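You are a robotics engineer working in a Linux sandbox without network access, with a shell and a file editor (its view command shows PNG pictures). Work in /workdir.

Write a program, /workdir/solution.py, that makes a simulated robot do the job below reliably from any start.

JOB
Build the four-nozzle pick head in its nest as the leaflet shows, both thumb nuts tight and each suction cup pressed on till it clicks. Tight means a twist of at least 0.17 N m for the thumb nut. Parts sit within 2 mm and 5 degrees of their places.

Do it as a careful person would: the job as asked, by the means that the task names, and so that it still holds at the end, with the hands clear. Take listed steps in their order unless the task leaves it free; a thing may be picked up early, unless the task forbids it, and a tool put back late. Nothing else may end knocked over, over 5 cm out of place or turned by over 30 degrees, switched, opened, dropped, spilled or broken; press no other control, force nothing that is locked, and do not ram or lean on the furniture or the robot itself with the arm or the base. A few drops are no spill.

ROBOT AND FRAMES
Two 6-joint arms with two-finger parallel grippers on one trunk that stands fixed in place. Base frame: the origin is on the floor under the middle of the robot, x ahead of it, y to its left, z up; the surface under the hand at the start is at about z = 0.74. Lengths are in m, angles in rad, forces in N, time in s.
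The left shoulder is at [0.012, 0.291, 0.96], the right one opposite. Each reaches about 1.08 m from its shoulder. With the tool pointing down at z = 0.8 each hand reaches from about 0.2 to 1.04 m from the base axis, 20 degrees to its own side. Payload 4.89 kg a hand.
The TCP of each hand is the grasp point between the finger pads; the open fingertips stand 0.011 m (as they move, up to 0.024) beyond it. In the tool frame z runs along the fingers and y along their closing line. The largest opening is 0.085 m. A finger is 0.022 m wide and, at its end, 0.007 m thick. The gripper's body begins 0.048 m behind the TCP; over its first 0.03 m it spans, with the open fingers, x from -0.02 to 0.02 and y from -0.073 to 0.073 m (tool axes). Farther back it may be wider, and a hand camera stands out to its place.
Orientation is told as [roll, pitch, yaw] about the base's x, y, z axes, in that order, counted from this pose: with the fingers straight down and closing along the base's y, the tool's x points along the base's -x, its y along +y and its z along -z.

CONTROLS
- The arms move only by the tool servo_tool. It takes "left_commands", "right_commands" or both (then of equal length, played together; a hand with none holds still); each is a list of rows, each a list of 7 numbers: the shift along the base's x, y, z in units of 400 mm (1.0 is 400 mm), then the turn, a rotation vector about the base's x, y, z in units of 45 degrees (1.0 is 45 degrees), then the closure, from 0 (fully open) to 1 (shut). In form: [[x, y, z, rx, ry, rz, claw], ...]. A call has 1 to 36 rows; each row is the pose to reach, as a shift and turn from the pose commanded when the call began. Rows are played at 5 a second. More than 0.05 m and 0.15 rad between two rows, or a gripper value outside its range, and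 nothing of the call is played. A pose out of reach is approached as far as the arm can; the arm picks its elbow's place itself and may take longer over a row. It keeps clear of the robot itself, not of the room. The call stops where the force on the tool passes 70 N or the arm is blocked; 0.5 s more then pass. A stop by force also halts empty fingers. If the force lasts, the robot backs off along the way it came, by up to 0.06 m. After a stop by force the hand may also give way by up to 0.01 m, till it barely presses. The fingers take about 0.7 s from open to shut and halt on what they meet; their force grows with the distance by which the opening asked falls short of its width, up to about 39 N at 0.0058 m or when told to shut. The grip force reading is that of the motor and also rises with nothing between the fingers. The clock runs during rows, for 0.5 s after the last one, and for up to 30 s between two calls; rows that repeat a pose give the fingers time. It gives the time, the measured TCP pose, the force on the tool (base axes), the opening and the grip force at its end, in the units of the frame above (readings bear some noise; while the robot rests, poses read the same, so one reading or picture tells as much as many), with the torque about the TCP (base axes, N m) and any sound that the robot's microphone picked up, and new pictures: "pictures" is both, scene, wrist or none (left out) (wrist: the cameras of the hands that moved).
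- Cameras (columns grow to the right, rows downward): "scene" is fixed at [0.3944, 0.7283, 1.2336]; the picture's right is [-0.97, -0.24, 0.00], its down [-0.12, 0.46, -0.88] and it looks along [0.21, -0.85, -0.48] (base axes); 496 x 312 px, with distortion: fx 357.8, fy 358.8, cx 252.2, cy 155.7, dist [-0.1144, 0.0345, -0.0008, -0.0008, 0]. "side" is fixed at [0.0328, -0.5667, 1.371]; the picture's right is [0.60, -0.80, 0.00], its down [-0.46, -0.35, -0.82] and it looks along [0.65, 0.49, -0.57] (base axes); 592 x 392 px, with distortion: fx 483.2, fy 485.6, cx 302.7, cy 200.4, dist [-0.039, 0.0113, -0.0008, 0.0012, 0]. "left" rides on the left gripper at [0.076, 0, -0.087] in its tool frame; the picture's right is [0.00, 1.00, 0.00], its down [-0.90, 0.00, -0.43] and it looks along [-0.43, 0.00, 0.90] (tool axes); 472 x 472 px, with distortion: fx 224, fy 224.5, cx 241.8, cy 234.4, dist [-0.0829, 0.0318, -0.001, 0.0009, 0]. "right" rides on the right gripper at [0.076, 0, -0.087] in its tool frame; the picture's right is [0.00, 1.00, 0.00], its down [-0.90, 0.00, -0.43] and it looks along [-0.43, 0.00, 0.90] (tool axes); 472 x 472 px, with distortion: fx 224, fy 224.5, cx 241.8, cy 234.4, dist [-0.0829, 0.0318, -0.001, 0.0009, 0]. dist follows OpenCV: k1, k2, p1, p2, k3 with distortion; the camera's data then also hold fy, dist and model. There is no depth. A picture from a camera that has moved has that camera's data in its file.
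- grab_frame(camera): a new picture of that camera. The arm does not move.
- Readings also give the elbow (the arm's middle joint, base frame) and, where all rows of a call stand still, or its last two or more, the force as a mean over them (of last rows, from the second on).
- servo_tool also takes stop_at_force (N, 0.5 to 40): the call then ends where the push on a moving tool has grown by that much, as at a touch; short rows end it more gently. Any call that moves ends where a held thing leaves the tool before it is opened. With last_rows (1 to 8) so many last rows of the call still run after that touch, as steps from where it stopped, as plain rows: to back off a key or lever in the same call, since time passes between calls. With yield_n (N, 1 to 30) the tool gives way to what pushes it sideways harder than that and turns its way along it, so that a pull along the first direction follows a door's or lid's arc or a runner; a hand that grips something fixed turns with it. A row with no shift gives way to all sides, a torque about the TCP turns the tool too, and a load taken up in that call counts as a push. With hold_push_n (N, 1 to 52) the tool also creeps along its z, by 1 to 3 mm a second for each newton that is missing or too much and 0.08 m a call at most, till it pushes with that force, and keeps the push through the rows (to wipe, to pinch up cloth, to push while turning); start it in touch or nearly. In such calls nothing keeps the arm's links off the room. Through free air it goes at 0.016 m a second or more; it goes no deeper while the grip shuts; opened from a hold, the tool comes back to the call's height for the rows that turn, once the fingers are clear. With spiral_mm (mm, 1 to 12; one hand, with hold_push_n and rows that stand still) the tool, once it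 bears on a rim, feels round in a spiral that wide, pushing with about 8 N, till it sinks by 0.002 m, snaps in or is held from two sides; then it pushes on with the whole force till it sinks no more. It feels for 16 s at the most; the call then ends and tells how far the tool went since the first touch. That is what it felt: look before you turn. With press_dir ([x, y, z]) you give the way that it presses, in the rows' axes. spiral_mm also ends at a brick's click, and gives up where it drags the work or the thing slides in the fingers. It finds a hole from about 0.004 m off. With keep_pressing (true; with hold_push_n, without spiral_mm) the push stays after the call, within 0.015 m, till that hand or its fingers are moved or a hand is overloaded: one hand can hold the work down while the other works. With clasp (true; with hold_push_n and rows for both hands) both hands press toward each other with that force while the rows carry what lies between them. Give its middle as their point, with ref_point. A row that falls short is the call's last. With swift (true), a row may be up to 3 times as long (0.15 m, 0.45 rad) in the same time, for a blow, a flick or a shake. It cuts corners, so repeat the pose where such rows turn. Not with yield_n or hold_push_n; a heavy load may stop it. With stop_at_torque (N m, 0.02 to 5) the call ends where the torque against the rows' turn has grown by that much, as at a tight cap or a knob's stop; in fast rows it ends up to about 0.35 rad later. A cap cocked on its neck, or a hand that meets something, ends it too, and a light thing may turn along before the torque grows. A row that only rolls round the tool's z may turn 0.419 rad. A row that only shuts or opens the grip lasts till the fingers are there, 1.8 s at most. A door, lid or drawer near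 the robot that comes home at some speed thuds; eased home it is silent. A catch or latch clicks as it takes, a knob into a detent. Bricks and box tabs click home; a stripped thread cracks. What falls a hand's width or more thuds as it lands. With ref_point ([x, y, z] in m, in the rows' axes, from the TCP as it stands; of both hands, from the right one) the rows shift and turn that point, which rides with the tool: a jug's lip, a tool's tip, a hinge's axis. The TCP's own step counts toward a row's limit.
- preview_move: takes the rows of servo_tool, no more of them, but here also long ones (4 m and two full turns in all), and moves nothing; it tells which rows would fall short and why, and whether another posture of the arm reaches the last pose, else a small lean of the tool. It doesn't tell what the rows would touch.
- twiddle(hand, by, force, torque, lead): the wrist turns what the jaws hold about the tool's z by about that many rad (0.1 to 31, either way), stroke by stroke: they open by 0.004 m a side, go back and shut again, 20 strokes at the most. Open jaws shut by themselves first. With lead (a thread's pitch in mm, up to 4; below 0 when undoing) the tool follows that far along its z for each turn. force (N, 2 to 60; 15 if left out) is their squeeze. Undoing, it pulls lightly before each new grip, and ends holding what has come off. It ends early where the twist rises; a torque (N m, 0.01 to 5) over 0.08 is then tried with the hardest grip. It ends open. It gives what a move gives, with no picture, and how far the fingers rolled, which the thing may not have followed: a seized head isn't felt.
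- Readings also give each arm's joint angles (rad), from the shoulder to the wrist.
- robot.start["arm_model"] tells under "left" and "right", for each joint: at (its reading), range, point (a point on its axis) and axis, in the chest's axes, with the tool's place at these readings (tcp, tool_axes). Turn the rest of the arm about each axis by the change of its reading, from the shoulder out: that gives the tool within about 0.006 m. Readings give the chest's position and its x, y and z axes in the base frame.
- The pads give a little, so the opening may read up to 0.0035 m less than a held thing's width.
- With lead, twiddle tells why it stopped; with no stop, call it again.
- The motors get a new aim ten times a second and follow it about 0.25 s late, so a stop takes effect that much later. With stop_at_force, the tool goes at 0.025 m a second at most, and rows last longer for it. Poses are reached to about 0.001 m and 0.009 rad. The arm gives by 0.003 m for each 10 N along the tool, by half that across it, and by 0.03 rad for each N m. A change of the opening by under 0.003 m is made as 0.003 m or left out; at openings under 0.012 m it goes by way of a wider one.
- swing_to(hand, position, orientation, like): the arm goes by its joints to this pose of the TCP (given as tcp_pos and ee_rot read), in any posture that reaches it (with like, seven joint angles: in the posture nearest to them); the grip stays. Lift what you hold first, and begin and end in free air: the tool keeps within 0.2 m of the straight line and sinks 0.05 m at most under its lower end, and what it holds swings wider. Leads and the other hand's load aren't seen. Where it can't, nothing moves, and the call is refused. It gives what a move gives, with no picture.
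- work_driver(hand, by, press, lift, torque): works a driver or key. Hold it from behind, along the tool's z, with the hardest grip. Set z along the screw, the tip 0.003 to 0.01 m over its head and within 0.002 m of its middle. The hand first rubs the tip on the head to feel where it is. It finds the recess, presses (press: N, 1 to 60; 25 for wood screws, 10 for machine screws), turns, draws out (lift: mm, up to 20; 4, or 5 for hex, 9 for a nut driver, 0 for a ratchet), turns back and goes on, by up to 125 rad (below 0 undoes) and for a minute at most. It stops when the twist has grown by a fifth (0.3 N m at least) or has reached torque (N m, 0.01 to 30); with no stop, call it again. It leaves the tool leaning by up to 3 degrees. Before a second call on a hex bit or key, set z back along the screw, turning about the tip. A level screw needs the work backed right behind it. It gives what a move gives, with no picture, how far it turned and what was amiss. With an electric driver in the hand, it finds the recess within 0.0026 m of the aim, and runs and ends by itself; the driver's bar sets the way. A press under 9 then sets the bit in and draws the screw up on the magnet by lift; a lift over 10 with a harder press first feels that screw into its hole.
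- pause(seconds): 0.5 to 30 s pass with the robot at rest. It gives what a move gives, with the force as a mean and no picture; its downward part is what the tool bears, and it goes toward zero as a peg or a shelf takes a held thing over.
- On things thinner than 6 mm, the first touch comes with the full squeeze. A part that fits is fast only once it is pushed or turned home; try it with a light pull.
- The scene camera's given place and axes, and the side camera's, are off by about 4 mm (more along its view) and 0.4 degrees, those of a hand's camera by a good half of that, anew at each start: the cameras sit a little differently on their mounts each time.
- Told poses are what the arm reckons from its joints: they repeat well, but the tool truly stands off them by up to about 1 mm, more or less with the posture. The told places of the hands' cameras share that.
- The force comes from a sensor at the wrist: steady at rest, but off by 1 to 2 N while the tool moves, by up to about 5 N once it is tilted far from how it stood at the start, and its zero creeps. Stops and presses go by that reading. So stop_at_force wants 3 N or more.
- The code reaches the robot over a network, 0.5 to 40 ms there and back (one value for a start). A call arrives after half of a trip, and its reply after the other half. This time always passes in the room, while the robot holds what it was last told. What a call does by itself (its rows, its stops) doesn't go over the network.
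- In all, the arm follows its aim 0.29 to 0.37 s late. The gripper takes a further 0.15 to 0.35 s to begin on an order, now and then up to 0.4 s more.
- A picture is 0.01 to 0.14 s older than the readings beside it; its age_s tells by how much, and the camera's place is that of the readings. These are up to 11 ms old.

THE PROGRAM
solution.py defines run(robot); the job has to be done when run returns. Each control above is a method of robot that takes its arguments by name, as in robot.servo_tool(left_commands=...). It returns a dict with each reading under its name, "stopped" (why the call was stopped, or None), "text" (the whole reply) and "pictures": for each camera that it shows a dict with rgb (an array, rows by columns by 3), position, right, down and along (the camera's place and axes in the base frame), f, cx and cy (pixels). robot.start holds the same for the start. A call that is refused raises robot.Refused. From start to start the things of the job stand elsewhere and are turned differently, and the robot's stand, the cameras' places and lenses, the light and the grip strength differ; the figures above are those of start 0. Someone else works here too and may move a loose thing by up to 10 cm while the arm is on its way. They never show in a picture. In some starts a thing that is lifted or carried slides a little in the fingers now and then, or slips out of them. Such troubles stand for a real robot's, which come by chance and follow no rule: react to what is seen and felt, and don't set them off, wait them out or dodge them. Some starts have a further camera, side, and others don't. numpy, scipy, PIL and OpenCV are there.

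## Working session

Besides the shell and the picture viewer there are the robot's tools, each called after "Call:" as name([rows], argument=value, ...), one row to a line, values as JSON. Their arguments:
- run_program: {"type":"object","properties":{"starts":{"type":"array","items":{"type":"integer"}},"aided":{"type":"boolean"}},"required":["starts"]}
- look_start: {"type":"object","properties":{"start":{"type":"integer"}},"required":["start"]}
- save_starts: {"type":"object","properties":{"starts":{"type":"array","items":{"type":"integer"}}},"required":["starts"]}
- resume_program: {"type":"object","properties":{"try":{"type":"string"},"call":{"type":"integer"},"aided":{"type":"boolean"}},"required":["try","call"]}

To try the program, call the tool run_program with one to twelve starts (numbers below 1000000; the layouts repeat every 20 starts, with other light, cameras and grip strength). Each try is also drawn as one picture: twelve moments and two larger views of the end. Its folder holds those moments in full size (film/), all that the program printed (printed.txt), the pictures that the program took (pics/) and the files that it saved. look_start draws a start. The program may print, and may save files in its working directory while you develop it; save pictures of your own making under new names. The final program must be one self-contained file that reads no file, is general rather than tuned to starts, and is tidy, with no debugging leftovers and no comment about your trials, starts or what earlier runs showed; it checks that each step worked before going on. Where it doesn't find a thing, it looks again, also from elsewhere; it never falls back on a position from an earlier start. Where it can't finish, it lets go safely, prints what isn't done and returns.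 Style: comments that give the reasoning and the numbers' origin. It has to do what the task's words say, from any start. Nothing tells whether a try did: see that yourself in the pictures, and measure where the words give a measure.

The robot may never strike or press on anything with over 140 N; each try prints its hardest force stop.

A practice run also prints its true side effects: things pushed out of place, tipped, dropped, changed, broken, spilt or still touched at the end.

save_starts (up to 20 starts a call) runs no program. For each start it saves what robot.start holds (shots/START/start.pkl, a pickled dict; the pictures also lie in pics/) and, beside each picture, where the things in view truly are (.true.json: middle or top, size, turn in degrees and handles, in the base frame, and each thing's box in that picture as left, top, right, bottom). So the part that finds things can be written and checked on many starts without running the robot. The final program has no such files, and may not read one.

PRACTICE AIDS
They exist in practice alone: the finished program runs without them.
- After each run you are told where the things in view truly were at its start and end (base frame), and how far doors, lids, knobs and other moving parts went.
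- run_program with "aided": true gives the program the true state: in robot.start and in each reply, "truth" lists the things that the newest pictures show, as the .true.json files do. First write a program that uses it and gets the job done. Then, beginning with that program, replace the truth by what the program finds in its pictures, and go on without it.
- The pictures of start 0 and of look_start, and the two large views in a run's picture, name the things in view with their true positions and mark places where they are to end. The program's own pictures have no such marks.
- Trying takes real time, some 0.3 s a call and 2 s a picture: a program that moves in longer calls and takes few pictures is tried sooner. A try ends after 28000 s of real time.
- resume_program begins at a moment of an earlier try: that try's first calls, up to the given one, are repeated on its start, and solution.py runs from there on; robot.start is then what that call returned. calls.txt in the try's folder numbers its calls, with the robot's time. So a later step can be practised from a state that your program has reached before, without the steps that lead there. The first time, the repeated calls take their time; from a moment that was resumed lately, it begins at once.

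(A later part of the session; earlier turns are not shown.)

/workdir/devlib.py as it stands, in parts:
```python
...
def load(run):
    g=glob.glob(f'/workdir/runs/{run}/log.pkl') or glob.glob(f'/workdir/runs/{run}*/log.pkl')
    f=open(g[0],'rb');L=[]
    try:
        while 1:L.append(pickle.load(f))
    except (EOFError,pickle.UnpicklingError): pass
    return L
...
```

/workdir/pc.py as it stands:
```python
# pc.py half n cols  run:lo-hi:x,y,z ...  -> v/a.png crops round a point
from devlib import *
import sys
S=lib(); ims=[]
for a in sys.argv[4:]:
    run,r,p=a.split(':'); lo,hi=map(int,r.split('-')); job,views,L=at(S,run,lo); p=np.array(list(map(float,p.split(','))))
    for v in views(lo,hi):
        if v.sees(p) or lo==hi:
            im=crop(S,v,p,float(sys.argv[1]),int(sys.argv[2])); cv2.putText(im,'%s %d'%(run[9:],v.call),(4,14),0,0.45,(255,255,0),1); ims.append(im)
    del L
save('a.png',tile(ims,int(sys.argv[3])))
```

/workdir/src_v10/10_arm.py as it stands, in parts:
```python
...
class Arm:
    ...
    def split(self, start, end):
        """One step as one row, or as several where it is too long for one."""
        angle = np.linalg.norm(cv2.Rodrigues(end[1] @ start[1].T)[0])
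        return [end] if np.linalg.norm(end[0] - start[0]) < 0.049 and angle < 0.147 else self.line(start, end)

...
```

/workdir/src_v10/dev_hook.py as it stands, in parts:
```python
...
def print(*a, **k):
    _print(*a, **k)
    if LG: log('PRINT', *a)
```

Call:
run_program(starts=[1202,1207,1214,6000,6003,6008,6011,6013,6016,6019])

```text
start 1202: the program ran to its end; ended at 1072 s after 446 calls; force stops 0; side effects: none; picture: runs/032_start1202/film.png
truly, at the start (base frame, m): manifold block middle [0.774, 0.022, 0.777], turned 110.0 degrees; guide bush middle [0.747, 0.311, 0.753], turned 179.0 degrees; nozzle shaft middle [0.642, 0.329, 0.777], turned -88.0 degrees; guide bush middle [0.483, 0.119, 0.753], turned -76.0 degrees; nozzle shaft middle [0.643, 0.288, 0.777], turned -88.0 degrees; guide bush middle [0.519, 0.272, 0.753], turned 117.0 degrees; nozzle shaft middle [0.644, 0.246, 0.777], turned -88.0 degrees; guide bush middle [0.658, 0.384, 0.753], turned 73.0 degrees; nozzle shaft middle [0.646, 0.204, 0.777], turned -88.0 degrees; spacer sleeve middle [0.492, -0.342, 0.757], turned 65.0 degrees; spacer sleeve middle [0.819, -0.189, 0.757], turned 39.0 degrees; keeper bar middle [0.499, -0.068, 0.744], turned 165.0 degrees; suction cup middle [0.78, -0.31, 0.751], turned -20.0 degrees; suction cup middle [0.576, -0.005, 0.751], turned 133.0 degrees; suction cup middle [0.605, 0.048, 0.748], turned 88.0 degrees; suction cup middle [0.535, 0.04, 0.751], turned -174.0 degrees
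truly, at the end (base frame, m): manifold block middle [0.655, 0.04, 0.787], turned 90.0 degrees; guide bush middle [0.655, 0.027, 0.773], turned 176.0 degrees; nozzle shaft middle [0.656, 0.027, 0.797], turned -88.0 degrees; guide bush middle [0.656, 0.079, 0.773], turned -76.0 degrees; nozzle shaft middle [0.656, 0.052, 0.797], turned -87.0 degrees; guide bush middle [0.655, 0.053, 0.773], turned 118.0 degrees; nozzle shaft middle [0.656, 0.079, 0.797], turned -88.0 degrees; guide bush middle [0.655, 0.001, 0.773], turned 73.0 degrees; nozzle shaft middle [0.655, 0.0, 0.797], turned -80.0 degrees; spacer sleeve middle [0.655, -0.036, 0.791], turned 65.0 degrees; spacer sleeve middle [0.656, 0.116, 0.791], turned 39.0 degrees; keeper bar middle [0.656, 0.039, 0.812], turned 90.0 degrees; suction cup middle [0.656, 0.079, 0.831], turned -18.0 degrees; suction cup middle [0.655, 0.0, 0.831], turned 164.0 degrees; suction cup middle [0.655, 0.027, 0.831], turned 73.0 degrees; suction cup middle [0.656, 0.052, 0.831], turned -174.0 degrees
sabotage; trying again
sabotage; trying again
sabotage; trying again
the shaft is not where it was; trying again
sabotage; trying again
sabotage; trying again
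sabotage; trying again
The pick head is built.

start 1207: the program ran to its end; ended at 866 s after 424 calls; force stops 0; side effects: none; picture: runs/032_start1207/film.png
truly, at the start (base frame, m): manifold block middle [0.69, 0.052, 0.777], turned -114.0 degrees; guide bush middle [0.474, 0.166, 0.761], turned 10.0 degrees; nozzle shaft middle [0.635, 0.308, 0.777], turned -93.0 degrees; guide bush middle [0.669, 0.364, 0.753], turned 22.0 degrees; nozzle shaft middle [0.633, 0.266, 0.777], turned -93.0 degrees; guide bush middle [0.582, 0.399, 0.753], turned -99.0 degrees; nozzle shaft middle [0.631, 0.224, 0.777], turned -93.0 degrees; guide bush middle [0.49, -0.023, 0.753], turned 174.0 degrees; nozzle shaft middle [0.628, 0.182, 0.777], turned -93.0 degrees; spacer sleeve middle [0.761, -0.091, 0.757], turned -20.0 degrees; spacer sleeve middle [0.413, -0.106, 0.757], turned -80.0 degrees; keeper bar middle [0.394, 0.155, 0.744], turned 16.0 degrees; suction cup middle [0.698, -0.11, 0.751], turned 115.0 degrees; suction cup middle [0.494, -0.277, 0.751], turned 89.0 degrees; suction cup middle [0.784, -0.165, 0.751], turned 32.0 degrees; suction cup middle [0.419, -0.196, 0.751], turned -8.0 degrees
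truly, at the end (base frame, m): manifold block middle [0.603, 0.04, 0.79], turned -90.0 degrees; guide bush middle [0.648, 0.056, 0.748], turned -89.0 degrees; nozzle shaft middle [0.675, 0.0, 0.747], turned -94.0 degrees; guide bush middle [0.652, 0.027, 0.748], turned 89.0 degrees; nozzle shaft middle [0.677, 0.027, 0.747], turned -90.0 degrees; guide bush middle [0.65, 0.002, 0.748], turned -93.0 degrees; nozzle shaft middle [0.673, 0.057, 0.747], turned -89.0 degrees; guide bush middle [0.653, 0.078, 0.748], turned 93.0 degrees; nozzle shaft middle [0.677, 0.079, 0.747], turned -88.0 degrees; spacer sleeve middle [0.693, 0.116, 0.747], turned -91.0 degrees; spacer sleeve middle [0.698, -0.037, 0.747], turned -90.0 degrees; keeper bar middle [0.445, 0.13, 0.751], turned 91.0 degrees; suction cup middle [0.698, -0.11, 0.751], turned 115.0 degrees; suction cup middle [0.494, -0.277, 0.751], turned 89.0 degrees; suction cup middle [0.784, -0.165, 0.751], turned 32.0 degrees; suction cup middle [0.419, -0.196, 0.751], turned -8.0 degrees
sabotage; trying again
sabotage; trying again
sabotage; trying again
there was no room to take the nut; trying again
the nut is not where it was; trying again
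there was no room to take the nut; trying again
the fingers did not get down to the nut; trying again
the fingers missed the nut; trying again
sabotage; trying again
the bar did not go home; trying again
the bar did not go home; trying again
the bar did not go home; trying again
Not fitted: bar, nut, nut, black cup, black cup, blue cup, blue cup

start 1214: the program ran to its end; ended at 1161 s after 519 calls; force stops 0; side effects: ph board b was pushed out of place; picture: runs/032_start1214/film.png
truly, at the start (base frame, m): manifold block middle [0.786, -0.044, 0.777], turned -89.0 degrees; guide bush middle [0.725, 0.108, 0.753], turned -167.0 degrees; nozzle shaft middle [0.687, 0.309, 0.777], turned -79.0 degrees; guide bush middle [0.715, 0.364, 0.753], turned 124.0 degrees; nozzle shaft middle [0.695, 0.268, 0.777], turned -79.0 degrees; guide bush middle [0.578, 0.117, 0.753], turned -159.0 degrees; nozzle shaft middle [0.703, 0.227, 0.777], turned -79.0 degrees; guide bush middle [0.651, -0.035, 0.758], turned -89.0 degrees; nozzle shaft middle [0.711, 0.186, 0.777], turned -79.0 degrees; spacer sleeve middle [0.536, -0.086, 0.757], turned -167.0 degrees; spacer sleeve middle [0.728, -0.011, 0.757], turned 46.0 degrees; keeper bar middle [0.414, 0.082, 0.744], turned -116.0 degrees; suction cup middle [0.661, 0.045, 0.761], turned 56.0 degrees; suction cup middle [0.548, -0.123, 0.751], turned 152.0 degrees; suction cup middle [0.758, -0.262, 0.751], turned 93.0 degrees; suction cup middle [0.521, 0.075, 0.751], turned 156.0 degrees
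truly, at the end (base frame, m): manifold block middle [0.655, -0.01, 0.787], turned -90.0 degrees; guide bush middle [0.655, 0.029, 0.773], turned -167.0 degrees; nozzle shaft middle [0.655, -0.049, 0.797], turned -79.0 degrees; guide bush middle [0.655, -0.049, 0.773], turned 131.0 degrees; nozzle shaft middle [0.655, -0.023, 0.797], turned -77.0 degrees; guide bush middle [0.655, -0.023, 0.773], turned -161.0 degrees; nozzle shaft middle [0.655, 0.003, 0.797], turned -80.0 degrees; guide bush middle [0.655, 0.003, 0.773], turned -123.0 degrees; nozzle shaft middle [0.655, 0.03, 0.797], turned -68.0 degrees; spacer sleeve middle [0.655, -0.086, 0.791], turned -84.0 degrees; spacer sleeve middle [0.655, 0.066, 0.791], turned 52.0 degrees; keeper bar middle [0.655, -0.009, 0.812], turned -90.0 degrees; suction cup middle [0.655, 0.03, 0.831], turned 55.0 degrees; suction cup middle [0.655, -0.049, 0.831], turned 152.0 degrees; suction cup middle [0.655, -0.023, 0.831], turned 98.0 degrees; suction cup middle [0.655, 0.003, 0.831], turned 157.0 degrees
sabotage; trying again
the block slipped out of the fingers; trying again
the bush is not where it was; trying again
sabotage; trying again
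the left hand was stopped: stopped in row 10 (left hand): the held thing left the tool; the commanded pose is now the measured one; trying again
the left hand was stopped: stopped in row 7 (left hand): the held thing left the tool; the commanded pose is now the measured one; trying again
the left hand was stopped: stopped in row 8 (left hand): the held thing left the tool; the commanded pose is now the measured one; trying again
sabotage; trying again
sabotage; trying again
sabotage; trying again
The pick head is built.

start 6000: the program ran to its end; ended at 332 s after 182 calls; force stops 0; side effects: none; picture: runs/032_start6000/film.png
truly, at the start (base frame, m): manifold block middle [0.701, -0.218, 0.777], turned 92.0 degrees; guide bush middle [0.446, -0.06, 0.761], turned -105.0 degrees; nozzle shaft middle [0.706, 0.21, 0.777], turned -83.0 degrees; guide bush middle [0.601, -0.132, 0.758], turned -90.0 degrees; nozzle shaft middle [0.711, 0.168, 0.777], turned -83.0 degrees; guide bush middle [0.659, 0.308, 0.753], turned -163.0 degrees; nozzle shaft middle [0.716, 0.127, 0.777], turned -83.0 degrees; guide bush middle [0.602, -0.026, 0.758], turned -88.0 degrees; nozzle shaft middle [0.721, 0.085, 0.777], turned -83.0 degrees; spacer sleeve middle [0.457, -0.209, 0.757], turned -48.0 degrees; spacer sleeve middle [0.737, -0.082, 0.757], turned -39.0 degrees; keeper bar middle [0.43, -0.07, 0.744], turned -145.0 degrees; suction cup middle [0.592, -0.223, 0.76], turned -5.0 degrees; suction cup middle [0.527, -0.23, 0.751], turned 167.0 degrees; suction cup middle [0.76, -0.214, 0.751], turned 105.0 degrees; suction cup middle [0.751, -0.16, 0.751], turned 62.0 degrees
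truly, at the end (base frame, m): manifold block middle [0.605, -0.06, 0.787], turned 90.0 degrees; guide bush middle [0.605, -0.021, 0.773], turned -105.0 degrees; nozzle shaft middle [0.706, 0.21, 0.777], turned -83.0 degrees; guide bush middle [0.504, 0.065, 0.748], turned -90.0 degrees; nozzle shaft middle [0.711, 0.168, 0.777], turned -83.0 degrees; guide bush middle [0.659, 0.308, 0.753], turned -163.0 degrees; nozzle shaft middle [0.716, 0.127, 0.777], turned -83.0 degrees; guide bush middle [0.505, 0.141, 0.753], turned -24.0 degrees; nozzle shaft middle [0.721, 0.085, 0.777], turned -83.0 degrees; spacer sleeve middle [0.457, -0.209, 0.757], turned -48.0 degrees; spacer sleeve middle [0.737, -0.082, 0.757], turned -39.0 degrees; keeper bar middle [0.43, -0.07, 0.744], turned -145.0 degrees; suction cup middle [0.583, -0.225, 0.76], turned -1.0 degrees; suction cup middle [0.527, -0.23, 0.751], turned 167.0 degrees; suction cup middle [0.76, -0.214, 0.751], turned 105.0 degrees; suction cup middle [0.751, -0.16, 0.751], turned 62.0 degrees
the right hand was stopped: stopped in row 6 (right hand): the held thing left the tool; the commanded pose is now the measured one; trying again
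sabotage; trying again
sabotage; trying again
The pick head is built.

start 6003: the program ran to its end; ended at 375 s after 218 calls; force stops 0; side effects: none; picture: runs/032_start6003/film.png
truly, at the start (base frame, m): manifold block middle [0.74, 0.018, 0.777], turned -82.0 degrees; guide bush middle [0.549, 0.372, 0.753], turned -23.0 degrees; nozzle shaft middle [0.521, 0.206, 0.777], turned -95.0 degrees; guide bush middle [0.684, 0.111, 0.753], turned -71.0 degrees; nozzle shaft middle [0.518, 0.164, 0.777], turned -95.0 degrees; guide bush middle [0.464, 0.038, 0.748], turned 167.0 degrees; nozzle shaft middle [0.515, 0.122, 0.777], turned -95.0 degrees; guide bush middle [0.679, 0.365, 0.753], turned 149.0 degrees; nozzle shaft middle [0.511, 0.08, 0.777], turned -95.0 degrees; spacer sleeve middle [0.654, 0.058, 0.747], turned 93.0 degrees; spacer sleeve middle [0.567, -0.191, 0.767], turned 148.0 degrees; keeper bar middle [0.418, -0.197, 0.744], turned 78.0 degrees; suction cup middle [0.407, -0.246, 0.759], turned -92.0 degrees; suction cup middle [0.391, -0.338, 0.751], turned -147.0 degrees; suction cup middle [0.657, -0.379, 0.751], turned -165.0 degrees; suction cup middle [0.575, -0.12, 0.761], turned 24.0 degrees
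truly, at the end (base frame, m): manifold block middle [0.605, -0.01, 0.787], turned -90.0 degrees; guide bush middle [0.549, 0.372, 0.753], turned -23.0 degrees; nozzle shaft middle [0.521, 0.206, 0.777], turned -95.0 degrees; guide bush middle [0.605, 0.029, 0.773], turned -72.0 degrees; nozzle shaft middle [0.518, 0.164, 0.777], turned -95.0 degrees; guide bush middle [0.464, 0.038, 0.748], turned 167.0 degrees; nozzle shaft middle [0.515, 0.122, 0.777], turned -95.0 degrees; guide bush middle [0.679, 0.365, 0.753], turned 149.0 degrees; nozzle shaft middle [0.511, 0.08, 0.777], turned -95.0 degrees; spacer sleeve middle [0.654, 0.066, 0.747], turned 93.0 degrees; spacer sleeve middle [0.567, -0.191, 0.767], turned 148.0 degrees; keeper bar middle [0.418, -0.197, 0.744], turned 78.0 degrees; suction cup middle [0.407, -0.246, 0.759], turned -92.0 degrees; suction cup middle [0.391, -0.338, 0.751], turned -147.0 degrees; suction cup middle [0.657, -0.379, 0.751], turned -165.0 degrees; suction cup middle [0.575, -0.12, 0.761], turned 24.0 degrees
sabotage; trying again
sabotage; trying again
the right hand was stopped: stopped in row 5 (right hand): the held thing left the tool; the commanded pose is now the measured one; trying again
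The pick head is built.

start 6008: the program ran to its end; ended at 224 s after 116 calls; force stops 0; side effects: none; picture: runs/032_start6008/film.png
truly, at the start (base frame, m): manifold block middle [0.773, -0.149, 0.777], turned 111.0 degrees; guide bush middle [0.527, 0.163, 0.748], turned 11.0 degrees; nozzle shaft middle [0.629, 0.342, 0.777], turned -94.0 degrees; guide bush middle [0.765, 0.08, 0.753], turned -100.0 degrees; nozzle shaft middle [0.627, 0.3, 0.777], turned -94.0 degrees; guide bush middle [0.589, 0.424, 0.753], turned 59.0 degrees; nozzle shaft middle [0.624, 0.258, 0.777], turned -94.0 degrees; guide bush middle [0.737, 0.191, 0.753], turned -110.0 degrees; nozzle shaft middle [0.622, 0.216, 0.777], turned -94.0 degrees; spacer sleeve middle [0.528, -0.179, 0.757], turned 2.0 degrees; spacer sleeve middle [0.516, 0.009, 0.757], turned -134.0 degrees; keeper bar middle [0.49, 0.074, 0.744], turned -126.0 degrees; suction cup middle [0.774, -0.352, 0.751], turned -88.0 degrees; suction cup middle [0.505, -0.079, 0.751], turned -105.0 degrees; suction cup middle [0.504, 0.093, 0.759], turned -172.0 degrees; suction cup middle [0.654, -0.223, 0.76], turned -56.0 degrees
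truly, at the end (base frame, m): manifold block middle [0.655, 0.04, 0.787], turned 90.0 degrees; guide bush middle [0.527, 0.163, 0.748], turned 11.0 degrees; nozzle shaft middle [0.629, 0.342, 0.777], turned -94.0 degrees; guide bush middle [0.655, 0.08, 0.773], turned -99.0 degrees; nozzle shaft middle [0.627, 0.3, 0.777], turned -94.0 degrees; guide bush middle [0.589, 0.424, 0.753], turned 59.0 degrees; nozzle shaft middle [0.624, 0.258, 0.777], turned -94.0 degrees; guide bush middle [0.737, 0.191, 0.753], turned -110.0 degrees; nozzle shaft middle [0.622, 0.216, 0.777], turned -94.0 degrees; spacer sleeve middle [0.528, -0.179, 0.757], turned 2.0 degrees; spacer sleeve middle [0.516, 0.009, 0.757], turned -134.0 degrees; keeper bar middle [0.49, 0.074, 0.744], turned -126.0 degrees; suction cup middle [0.774, -0.352, 0.751], turned -88.0 degrees; suction cup middle [0.505, -0.079, 0.751], turned -105.0 degrees; suction cup middle [0.504, 0.093, 0.759], turned -172.0 degrees; suction cup middle [0.654, -0.223, 0.76], turned -56.0 degrees
sabotage; trying again
sabotage; trying again
The pick head is built.

start 6011: the program ran to its end; ended at 237 s after 125 calls; force stops 0; side effects: none; picture: runs/032_start6011/film.png
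truly, at the start (base frame, m): manifold block middle [0.846, 0.023, 0.777], turned 89.0 degrees; guide bush middle [0.793, 0.063, 0.753], turned 74.0 degrees; nozzle shaft middle [0.808, 0.391, 0.777], turned -97.0 degrees; guide bush middle [0.87, 0.235, 0.753], turned -22.0 degrees; nozzle shaft middle [0.802, 0.35, 0.777], turned -97.0 degrees; guide bush middle [0.655, 0.116, 0.753], turned -115.0 degrees; nozzle shaft middle [0.797, 0.308, 0.777], turned -97.0 degrees; guide bush middle [0.623, -0.053, 0.753], turned 74.0 degrees; nozzle shaft middle [0.792, 0.266, 0.777], turned -97.0 degrees; spacer sleeve middle [0.844, 0.148, 0.757], turned 173.0 degrees; spacer sleeve middle [0.615, 0.133, 0.757], turned 33.0 degrees; keeper bar middle [0.534, 0.237, 0.744], turned 110.0 degrees; suction cup middle [0.925, -0.148, 0.751], turned 127.0 degrees; suction cup middle [0.715, -0.221, 0.76], turned -41.0 degrees; suction cup middle [0.859, -0.134, 0.751], turned -87.0 degrees; suction cup middle [0.648, 0.044, 0.751], turned -15.0 degrees
truly, at the end (base frame, m): manifold block middle [0.755, 0.09, 0.787], turned 90.0 degrees; guide bush middle [0.755, 0.128, 0.773], turned 150.0 degrees; nozzle shaft middle [0.808, 0.391, 0.777], turned -97.0 degrees; guide bush middle [0.87, 0.235, 0.753], turned -22.0 degrees; nozzle shaft middle [0.802, 0.35, 0.777], turned -97.0 degrees; guide bush middle [0.655, 0.116, 0.753], turned -115.0 degrees; nozzle shaft middle [0.797, 0.308, 0.777], turned -97.0 degrees; guide bush middle [0.621, -0.053, 0.753], turned 75.0 degrees; nozzle shaft middle [0.792, 0.266, 0.777], turned -97.0 degrees; spacer sleeve middle [0.844, 0.148, 0.757], turned 173.0 degrees; spacer sleeve middle [0.615, 0.133, 0.757], turned 33.0 degrees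; keeper bar middle [0.534, 0.237, 0.744], turned 110.0 degrees; suction cup middle [0.925, -0.148, 0.751], turned 127.0 degrees; suction cup middle [0.715, -0.221, 0.76], turned -41.0 degrees; suction cup middle [0.859, -0.134, 0.751], turned -87.0 degrees; suction cup middle [0.662, 0.044, 0.747], turned -80.0 degrees
sabotage; trying again
sabotage; trying again
the block is not where it was; trying again
the block is not plain to see in its place; trying again
The pick head is built.

start 6013: the program ran to its end; ended at 216 s after 131 calls; force stops 0; side effects: none; picture: runs/032_start6013/film.png
truly, at the start (base frame, m): manifold block middle [0.511, 0.069, 0.777], turned -163.0 degrees; guide bush middle [0.517, 0.225, 0.753], turned -63.0 degrees; nozzle shaft middle [0.771, 0.254, 0.777], turned -122.0 degrees; guide bush middle [0.656, 0.362, 0.753], turned 46.0 degrees; nozzle shaft middle [0.749, 0.218, 0.777], turned -122.0 degrees; guide bush middle [0.652, 0.255, 0.753], turned 151.0 degrees; nozzle shaft middle [0.726, 0.183, 0.777], turned -122.0 degrees; guide bush middle [0.711, -0.121, 0.753], turned 45.0 degrees; nozzle shaft middle [0.704, 0.147, 0.777], turned -122.0 degrees; spacer sleeve middle [0.726, 0.086, 0.757], turned 158.0 degrees; spacer sleeve middle [0.568, -0.128, 0.757], turned -115.0 degrees; keeper bar middle [0.526, -0.037, 0.744], turned 19.0 degrees; suction cup middle [0.896, -0.314, 0.751], turned -176.0 degrees; suction cup middle [0.653, -0.056, 0.761], turned -154.0 degrees; suction cup middle [0.793, -0.194, 0.751], turned -91.0 degrees; suction cup middle [0.511, -0.308, 0.751], turned 147.0 degrees
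truly, at the end (base frame, m): manifold block middle [0.655, -0.01, 0.787], turned -90.0 degrees; guide bush middle [0.517, 0.225, 0.753], turned -63.0 degrees; nozzle shaft middle [0.771, 0.254, 0.777], turned -122.0 degrees; guide bush middle [0.656, 0.362, 0.753], turned 46.0 degrees; nozzle shaft middle [0.749, 0.218, 0.777], turned -122.0 degrees; guide bush middle [0.652, 0.255, 0.753], turned 151.0 degrees; nozzle shaft middle [0.726, 0.183, 0.777], turned -122.0 degrees; guide bush middle [0.655, 0.029, 0.773], turned 45.0 degrees; nozzle shaft middle [0.704, 0.147, 0.777], turned -122.0 degrees; spacer sleeve middle [0.726, 0.086, 0.757], turned 158.0 degrees; spacer sleeve middle [0.568, -0.128, 0.757], turned -115.0 degrees; keeper bar middle [0.526, -0.037, 0.744], turned 19.0 degrees; suction cup middle [0.896, -0.314, 0.751], turned -176.0 degrees; suction cup middle [0.49, -0.14, 0.751], turned -154.0 degrees; suction cup middle [0.793, -0.194, 0.751], turned -91.0 degrees; suction cup middle [0.511, -0.308, 0.751], turned 147.0 degrees
sabotage; trying again
sabotage; trying again
the bush is not where it was; trying again
The pick head is built.

start 6016: the program ran to its end; ended at 143 s after 78 calls; force stops 0; side effects: none; picture: runs/032_start6016/film.png
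truly, at the start (base frame, m): manifold block middle [0.849, -0.074, 0.777], turned -86.0 degrees; guide bush middle [0.811, 0.249, 0.753], turned 137.0 degrees; nozzle shaft middle [0.781, 0.185, 0.777], turned -90.0 degrees; guide bush middle [0.746, -0.001, 0.763], turned -169.0 degrees; nozzle shaft middle [0.781, 0.143, 0.777], turned -90.0 degrees; guide bush middle [0.689, 0.174, 0.753], turned 12.0 degrees; nozzle shaft middle [0.781, 0.101, 0.777], turned -90.0 degrees; guide bush middle [0.823, 0.209, 0.753], turned 77.0 degrees; nozzle shaft middle [0.781, 0.059, 0.777], turned -90.0 degrees; spacer sleeve middle [0.854, -0.405, 0.757], turned -133.0 degrees; spacer sleeve middle [0.84, -0.496, 0.757], turned -5.0 degrees; keeper bar middle [0.599, -0.094, 0.744], turned 169.0 degrees; suction cup middle [0.625, -0.181, 0.751], turned -77.0 degrees; suction cup middle [0.581, -0.338, 0.751], turned 10.0 degrees; suction cup middle [0.916, -0.428, 0.751], turned -147.0 degrees; suction cup middle [0.829, -0.455, 0.751], turned 30.0 degrees
truly, at the end (base frame, m): manifold block middle [0.755, -0.11, 0.787], turned -90.0 degrees; guide bush middle [0.811, 0.249, 0.753], turned 137.0 degrees; nozzle shaft middle [0.781, 0.185, 0.777], turned -90.0 degrees; guide bush middle [0.755, -0.071, 0.773], turned -169.0 degrees; nozzle shaft middle [0.781, 0.143, 0.777], turned -90.0 degrees; guide bush middle [0.689, 0.174, 0.753], turned 12.0 degrees; nozzle shaft middle [0.781, 0.101, 0.777], turned -90.0 degrees; guide bush middle [0.823, 0.209, 0.753], turned 77.0 degrees; nozzle shaft middle [0.781, 0.059, 0.777], turned -90.0 degrees; spacer sleeve middle [0.854, -0.405, 0.757], turned -133.0 degrees; spacer sleeve middle [0.84, -0.496, 0.757], turned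 -5.0 degrees; keeper bar middle [0.599, -0.094, 0.744], turned 169.0 degrees; suction cup middle [0.625, -0.181, 0.751], turned -77.0 degrees; suction cup middle [0.581, -0.338, 0.751], turned 10.0 degrees; suction cup middle [0.916, -0.428, 0.751], turned -147.0 degrees; suction cup middle [0.829, -0.455, 0.751], turned 30.0 degrees
sabotage; trying again
The pick head is built.

start 6019: the program ran to its end; ended at 267 s after 138 calls; force stops 0; side effects: none; picture: runs/032_start6019/film.png
truly, at the start (base frame, m): manifold block middle [0.834, -0.042, 0.777], turned -94.0 degrees; guide bush middle [0.587, 0.22, 0.753], turned -145.0 degrees; nozzle shaft middle [0.776, 0.272, 0.777], turned -108.0 degrees; guide bush middle [0.616, 0.17, 0.753], turned -113.0 degrees; nozzle shaft middle [0.764, 0.232, 0.777], turned -108.0 degrees; guide bush middle [0.763, -0.065, 0.753], turned 10.0 degrees; nozzle shaft middle [0.751, 0.192, 0.777], turned -108.0 degrees; guide bush middle [0.867, 0.113, 0.753], turned 48.0 degrees; nozzle shaft middle [0.738, 0.152, 0.777], turned -108.0 degrees; spacer sleeve middle [0.547, -0.199, 0.757], turned -83.0 degrees; spacer sleeve middle [0.623, -0.184, 0.757], turned 166.0 degrees; keeper bar middle [0.502, -0.088, 0.744], turned 13.0 degrees; suction cup middle [0.563, -0.077, 0.759], turned 72.0 degrees; suction cup middle [0.863, -0.213, 0.751], turned 56.0 degrees; suction cup middle [0.767, 0.054, 0.751], turned -164.0 degrees; suction cup middle [0.735, -0.317, 0.76], turned 7.0 degrees
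truly, at the end (base frame, m): manifold block middle [0.705, -0.01, 0.787], turned -90.0 degrees; guide bush middle [0.587, 0.22, 0.753], turned -145.0 degrees; nozzle shaft middle [0.776, 0.272, 0.777], turned -108.0 degrees; guide bush middle [0.616, 0.17, 0.753], turned -113.0 degrees; nozzle shaft middle [0.764, 0.232, 0.777], turned -108.0 degrees; guide bush middle [0.705, 0.029, 0.773], turned -3.0 degrees; nozzle shaft middle [0.751, 0.192, 0.777], turned -108.0 degrees; guide bush middle [0.867, 0.113, 0.753], turned 48.0 degrees; nozzle shaft middle [0.738, 0.152, 0.777], turned -108.0 degrees; spacer sleeve middle [0.547, -0.199, 0.757], turned -83.0 degrees; spacer sleeve middle [0.623, -0.184, 0.757], turned 166.0 degrees; keeper bar middle [0.502, -0.088, 0.744], turned 13.0 degrees; suction cup middle [0.563, -0.077, 0.759], turned 72.0 degrees; suction cup middle [0.863, -0.213, 0.751], turned 56.0 degrees; suction cup middle [0.832, -0.061, 0.748], turned 40.0 degrees; suction cup middle [0.735, -0.317, 0.76], turned 7.0 degrees
sabotage; trying again
sabotage; trying again
the block is not plain to see in its place; trying again
The pick head is built.
```

```bash
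cd /workdir; grep -v " tap " runs/032_start1207/dev.txt | cut -c1-190 | sed -n '/STEP 9 /,$p' | head -60; echo; cut -c1-190 runs/032_start1214/dev.txt | sed -n '/grip block/,/STEP 1 /p'; grep -h "seated block" runs/032_start601[19]/dev.txt
```

```text
#189 51s ==== STEP 9 sleeve 189
#192 51s hover sleeve left [-0.672 0.618 0] 0.905
#194 51s grip sleeve [0.103 -0.406 0.566] 14
#199 51s seated sleeve [0.76 0.58 0.45 0.41 0.37 0.32 0.31 0.3 0.3 0.24]
#199 51s ==== STEP 10 sleeve 199
#203 52s hover sleeve right [0.048 0.538 0] 0.86
#205 52s grip sleeve [0.311 0.308 0.379] 13.7
#208 52s SABOTAGE sleeve 5 9 [0.497 -0.074 0.836]
#209 52s PRINT sabotage; trying again
#222 54s inspect sleeve [0.466 -0.075 0.747] [1 -0.007 -0.014] 0.906
#222 54s ASIDE sleeve [0.466 -0.075 0.747] [1 -0.007 -0.014] -> [0.49 -0.075 0.74] [0 0 1]
#226 54s hover sleeve right [-0.076 0.055 0] 0.895
#228 54s grip sleeve [-0.167 -0.163 0.076] 13.7
#234 55s placed sleeve [0.491 -0.075 0.74] 0.796
#237 55s hover sleeve right [0.079 -0.153 0] 0.94
#239 55s grip sleeve [-0.519 0.209 -0.021] 14
#244 55s seated sleeve [0.83 0.56 0.41 0.4 0.36 0.32 0.3 0.37 0.31 0.3]
#244 55s ==== STEP 11 bar 244
#248 56s inspect nut [0.62 -0.047 0.764] [-0.287 -0.923 0.255] 0.425
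#256 165s PRINT there was no room to take the nut; trying again
#260 166s inspect nut [0.611 -0.056 0.768] [0.994 0.022 -0.104] 0.512
#260 173s ASIDE nut [0.611 -0.056 0.768] [0.994 0.022 -0.104] -> [0.484 -0.056 0.754] [0.861 -0.497 -0.104]
#263 173s hover nut right [-0.227 -0.081 0] 0.235
#263 173s PRINT the nut is not where it was; trying again
#275 272s inspect nut [0.614 -0.057 0.761] [0.821 0.086 0.564] 0.448
#275 277s SHOVE nut [0.619 -0.057 0.765] [0.642 -0.038 0.787] [0.611 -0.077 0.787]
#289 379s PRINT there was no room to take the nut; trying again
#293 380s inspect nut [0.61 -0.055 0.772] [0.997 -0.055 -0.045] 0.514
#293 385s ASIDE nut [0.61 -0.055 0.772] [0.997 -0.055 -0.045] -> [0.484 -0.056 0.753] [0.865 -0.499 -0.045]
#296 385s hover nut right [0.049 2.153 0] 0.424
#297 385s PRINT the fingers did not get down to the nut; trying again
#309 487s inspect nut [0.617 -0.047 0.768] [-0.118 -0.974 0.192] 0.497
#309 488s ASIDE nut [0.617 -0.047 0.768] [-0.118 -0.974 0.192] -> [0.49 -0.06 0.74] [0 -0 1]
#312 488s hover nut right [-0.262 -0.011 0] 0.12
#314 488s grip nut [0.782 -1.437 5.267] 0
#315 488s PRINT the fingers missed the nut; trying again
#327 607s hover bar left [0.16 0.28 0] 0.961
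#329 607s grip bar [0.021 0.165 0.616] 25.9
#332 607s SABOTAGE bar 5 15 [0.436 0.133 0.791]
#333 607s PRINT sabotage; trying again
#345 608s hover bar left [0.304 0.389 0] 0.958
#347 608s grip bar [-0.189 0.204 0.216] 25.9
#364 608s PRINT the bar did not go home; trying again
#369 611s placed bar [0.444 0.139 0.74] 0.599
#372 611s hover bar left [0.069 0.402 0] 0.566
#374 611s grip bar [0.126 -0.087 0.016] 26.3
#391 611s PRINT the bar did not go home; trying again
#396 613s placed bar [0.445 0.134 0.74] 0.571
#399 613s hover bar left [-0.275 0.446 0] 0.541
#401 613s grip bar [0.484 0.722 -0.384] 25.9
#418 614s PRINT the bar did not go home; trying again
#423 616s placed bar [0.445 0.134 0.74] 0.573
#424 616s PRINT Not fitted: bar, nut, nut, black cup, black cup, blue cup, blue cup
#424 616s cpu 616

#82 30s grip block [0.388 -0.201 0.083] 34
#85 30s SABOTAGE block 5 8 [0.727 -0.03 0.818]
#86 30s still held 0.0347
#86 30s PRINT sabotage; trying again
#88 34s tap [0.262 0.41 16] [-2.9 0.4 9.2] stopped in row 1 (right hand): touch
#88 34s PRINT the block slipped out of the fingers; trying again
#100 36s hover block right [-0.383 -0.435 0] 0.962
#102 36s grip block [0.46 0.115 -0.117] 34
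#104 37s tap [-0.089 -0.453 1] [-0.3 0.6 -4.1] stopped in row 1 (right hand): touch
#107 37s follow [-0.448 0.143 0]
#107 37s seated block [0.95 0.67 0.44 0.31]
#107 37s ==== STEP 1 bush 107
#113 66s seated block [0.94 0.69 0.48 0.32]
#66 37s seated block [0.17 0.15 0.16 0.1]
#90 62s seated block [0.24 0.16 0.16 0.05]
#126 88s seated block [0.94 0.69 0.51 0.36]
```

```bash
cd /workdir && grep -v " tap " runs/032_start1207/dev.txt | cut -c1-190 | sed -n '1,/STEP 5 /p' | tail -42; python3 - <<'E'
from devlib import *
import glob
for f in sorted(glob.glob('runs/032_start1207/state_*.pkl'),key=lambda f:int(f.split('_')[-1][:-4])):
    st=pickle.load(open(f,'rb')); print(f[-7:-4],[(t['pos'].round(3).tolist(),round(t['axes'][2,2],2),round(float(t['score']),2)) for t in st['things'] if t['kind']=='nut'])
E
python3 pc.py 0.13 300 5 032_start1207:245-316:0.59,-0.01,0.76
```

```text
#49 28s ==== STEP 0 block 49
#49 28s stock nes 0.56 rac 0.97 sha 0.90 blo 0.92 bar 0.89 sha 0.73 sha 0.69 sha 0.66 sha 0.66 bla 0.94 blu 0.91 bla 0.89 sle 0.89 sle 0.88 blu 0.88 bus 0.83 bus 0.83 nut 0.83 bus 0.82 nut 0
#52 28s hover block left [-0.17 0.4 0] 0.981
#54 28s grip block [-0.489 -0.388 -0.128] 33.8
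#57 28s SABOTAGE block 4 8 [0.673 0.05 0.799]
#58 28s PRINT sabotage; trying again
#65 28s seated block [0.21 0.16 0.19 0.06]
#76 31s hover block left [-0.21 -0.215 0] 0.969
#78 31s grip block [0.087 -0.281 0.572] 33.8
#83 31s follow [-0.35 -0.326 0]
#83 31s seated block [0.94 0.65 0.47 0.32]
#83 31s ==== STEP 1 bush 83
#86 31s hover bush left [-0.167 -0.006 0] 0.863
#88 31s grip bush [0.018 -0.107 -0.403] 15.8
#91 31s SABOTAGE bush 4 7 [0.533 0.016 0.807]
#92 31s PRINT sabotage; trying again
#104 46s hover bush left [0.069 0.195 0] 0.83
#106 46s grip bush [0.072 0.016 -0.203] 15.5
#111 46s follow [0.448 0.118 0]
#111 46s seated bush [0.86 0.61 0.3 0.25 0.26 0.25 0.35 0.28]
#111 46s ==== STEP 2 bush 111
#114 47s hover bush left [0.275 -0.548 0] 0.834
#116 47s grip bush [0.047 0.252 -0.003] 15.5
#121 47s follow [-0.12 0.187 0]
#121 47s seated bush [0.85 0.47 0.26 0.24 0.27 0.21 0.35 0.25]
#121 47s ==== STEP 3 bush 121
#124 47s hover bush left [0.07 -0.08 0] 0.908
#126 47s grip bush [0.092 0.308 -0.403] 15.8
#131 47s follow [0.146 -0.117 0]
#131 47s seated bush [0.88 0.61 0.31 0.26 0.23 0.26 0.34 0.31]
#131 47s ==== STEP 4 bush 131
#134 48s hover bush left [0.061 -0.193 0] 0.898
#136 48s grip bush [-0.663 -0.161 -0.403] 15.5
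#141 48s follow [0.198 0.374 0]
#141 48s seated bush [0.87 0.53 0.31 0.29 0.31 0.24 0.35 0.29]
#141 48s ==== STEP 5 shaft 141
_49 [([0.532, 0.016, 0.74], np.float64(1.0), 0.83), ([0.428, 0.046, 0.74], np.float64(1.0), 0.82)]
_83 [([0.532, 0.016, 0.74], np.float64(1.0), 0.83), ([0.428, 0.046, 0.74], np.float64(1.0), 0.82)]
111 [([0.428, 0.046, 0.74], np.float64(1.0), 0.8), ([0.618, -0.052, 0.755], np.float64(0.69), 0.41)]
121 [([0.428, 0.046, 0.74], np.float64(1.0), 0.8), ([0.618, -0.052, 0.755], np.float64(0.69), 0.41)]
131 [([0.428, 0.046, 0.74], np.float64(1.0), 0.8), ([0.618, -0.052, 0.755], np.float64(0.69), 0.41)]
141 [([0.428, 0.046, 0.74], np.float64(1.0), 0.8), ([0.618, -0.052, 0.755], np.float64(0.69), 0.41)]
153 [([0.428, 0.046, 0.74], np.float64(1.0), 0.8), ([0.618, -0.052, 0.755], np.float64(0.69), 0.41)]
165 [([0.428, 0.046, 0.74], np.float64(1.0), 0.8), ([0.618, -0.052, 0.755], np.float64(0.69), 0.41)]
177 [([0.428, 0.046, 0.74], np.float64(1.0), 0.8), ([0.618, -0.052, 0.755], np.float64(0.69), 0.41)]
189 [([0.428, 0.046, 0.74], np.float64(1.0), 0.8), ([0.618, -0.052, 0.755], np.float64(0.69), 0.41)]
199 [([0.428, 0.046, 0.74], np.float64(1.0), 0.8), ([0.618, -0.052, 0.755], np.float64(0.69), 0.41)]
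244 [([0.618, -0.052, 0.755], np.float64(0.69), 0.41), ([0.532, 0.016, 0.74], np.float64(1.0), 0.92)]
```

View /workdir/v/a.png

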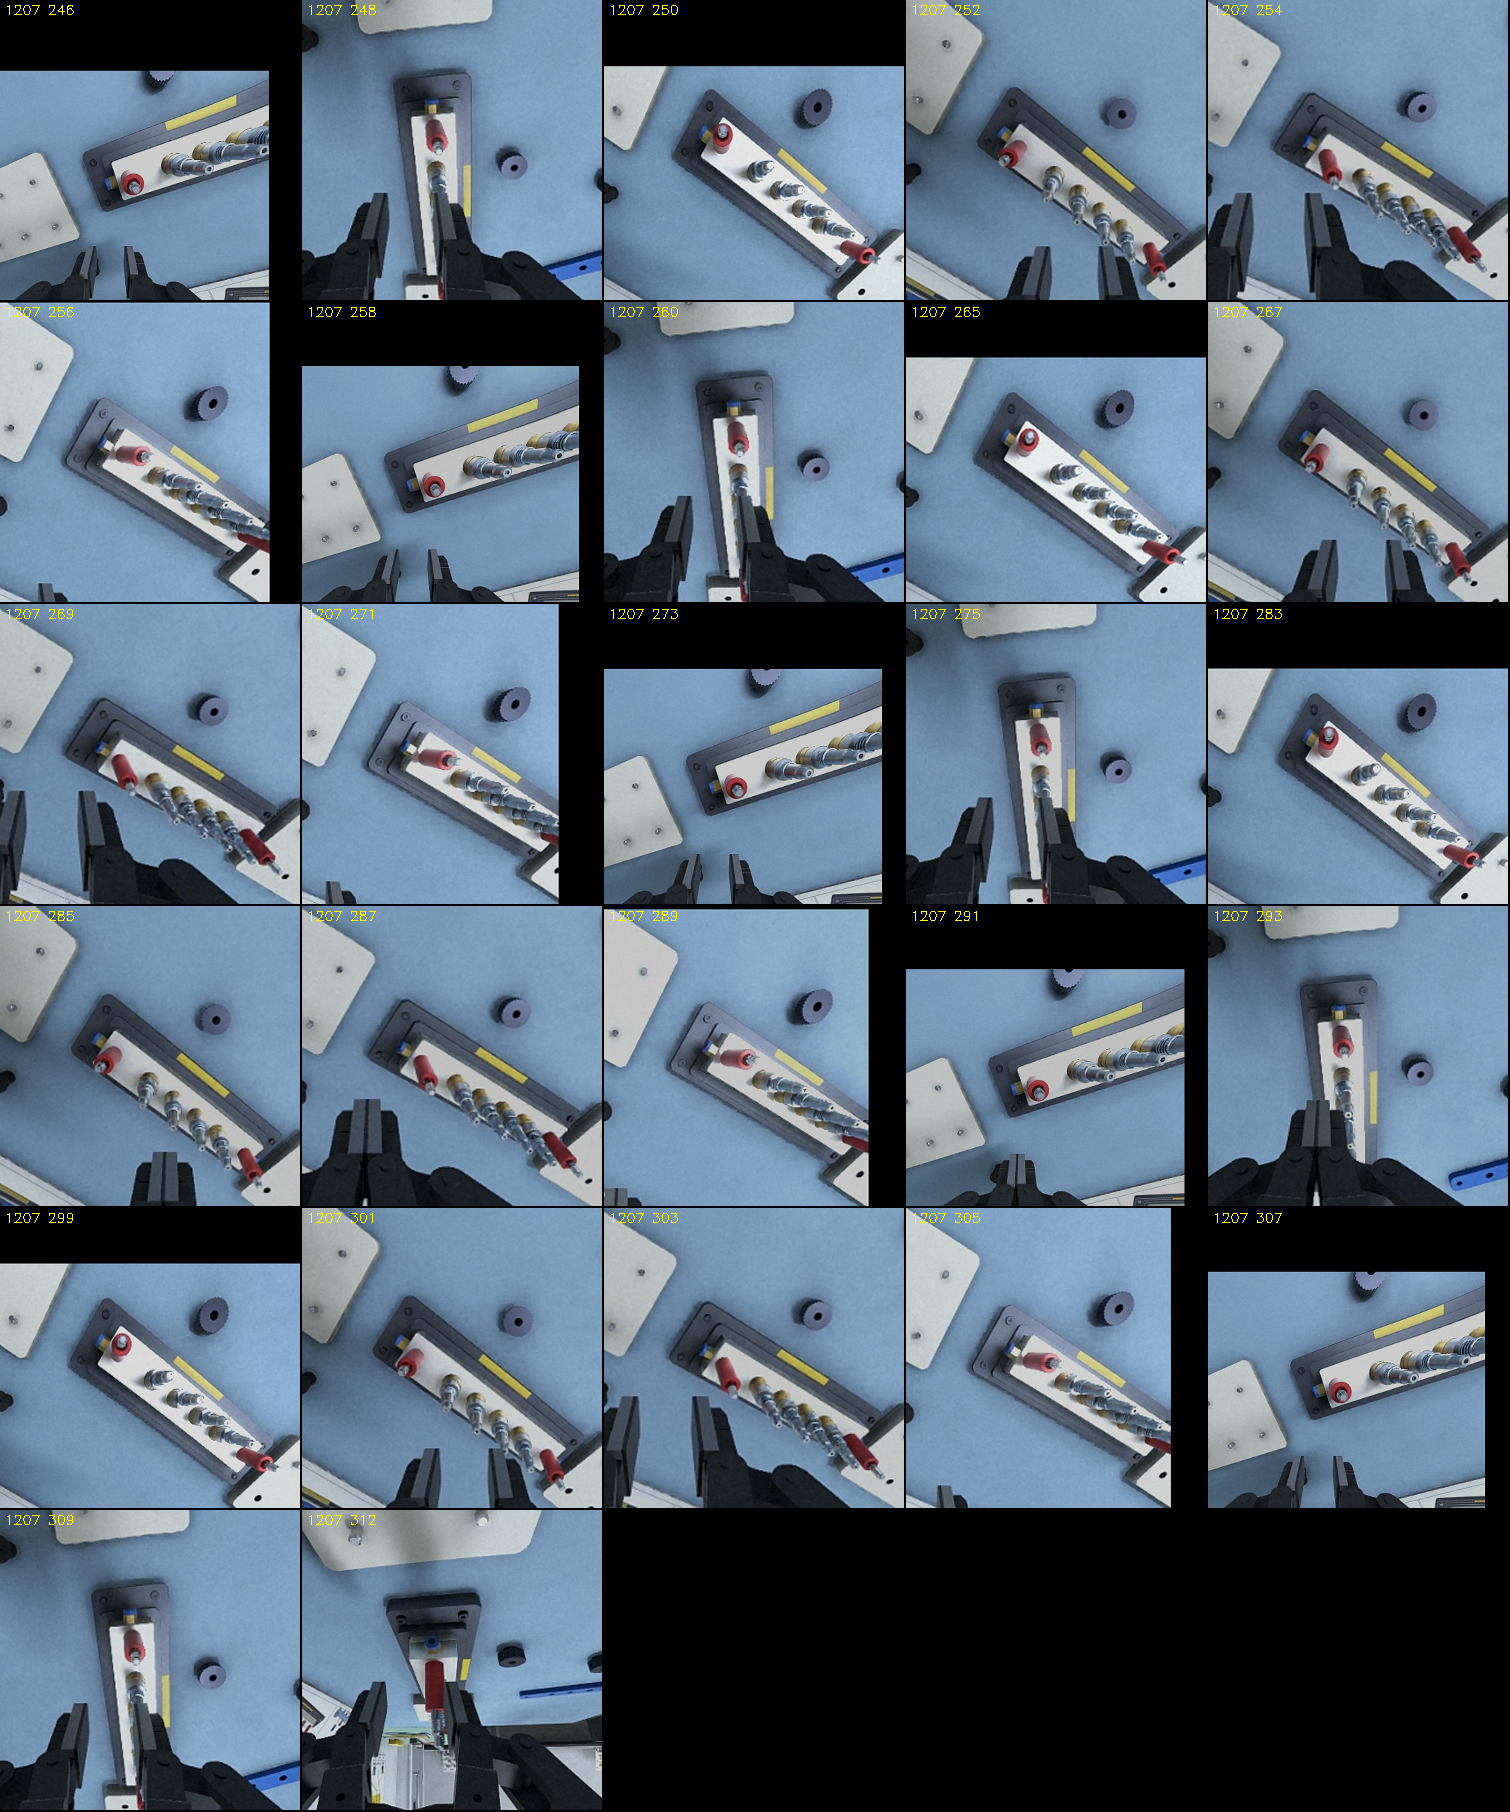

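```bash
cd /workdir && ls src && wc -l src/*.py && cat final.py build.sh
```

```text
00_head.py
10_arm.py
20_view.py
30_things.py
40_fit.py
50_find.py
60_scene.py
65_plan.py
70_survey.py
80_job.py
dev_hook.py
    22 src/00_head.py
   226 src/10_arm.py
   108 src/20_view.py
   225 src/30_things.py
   122 src/40_fit.py
   414 src/50_find.py
   156 src/60_scene.py
   211 src/65_plan.py
   196 src/70_survey.py
   401 src/80_job.py
    42 src/dev_hook.py
  2123 total
import glob,re
s=''.join(open(f).read() for f in sorted(glob.glob('/workdir/src/[0-9]*.py')))
s=''.join(l for l in s.splitlines(True) if not re.match(r'\s*log\(',l))
s=re.sub(r'\n{4,}','\n\n\n',s).rstrip()+'\n'
open('/workdir/solution.py','w').write(s); compile(s,'solution.py','exec')
print(len(s.splitlines()),'lines; longest',max(map(len,s.splitlines())))
#!/bin/bash
# build.sh [exp file]: dev build
cd /workdir; cat src/[0-9]*.py src/dev_hook.py $1 > solution.py; python3 -m py_compile solution.py
```

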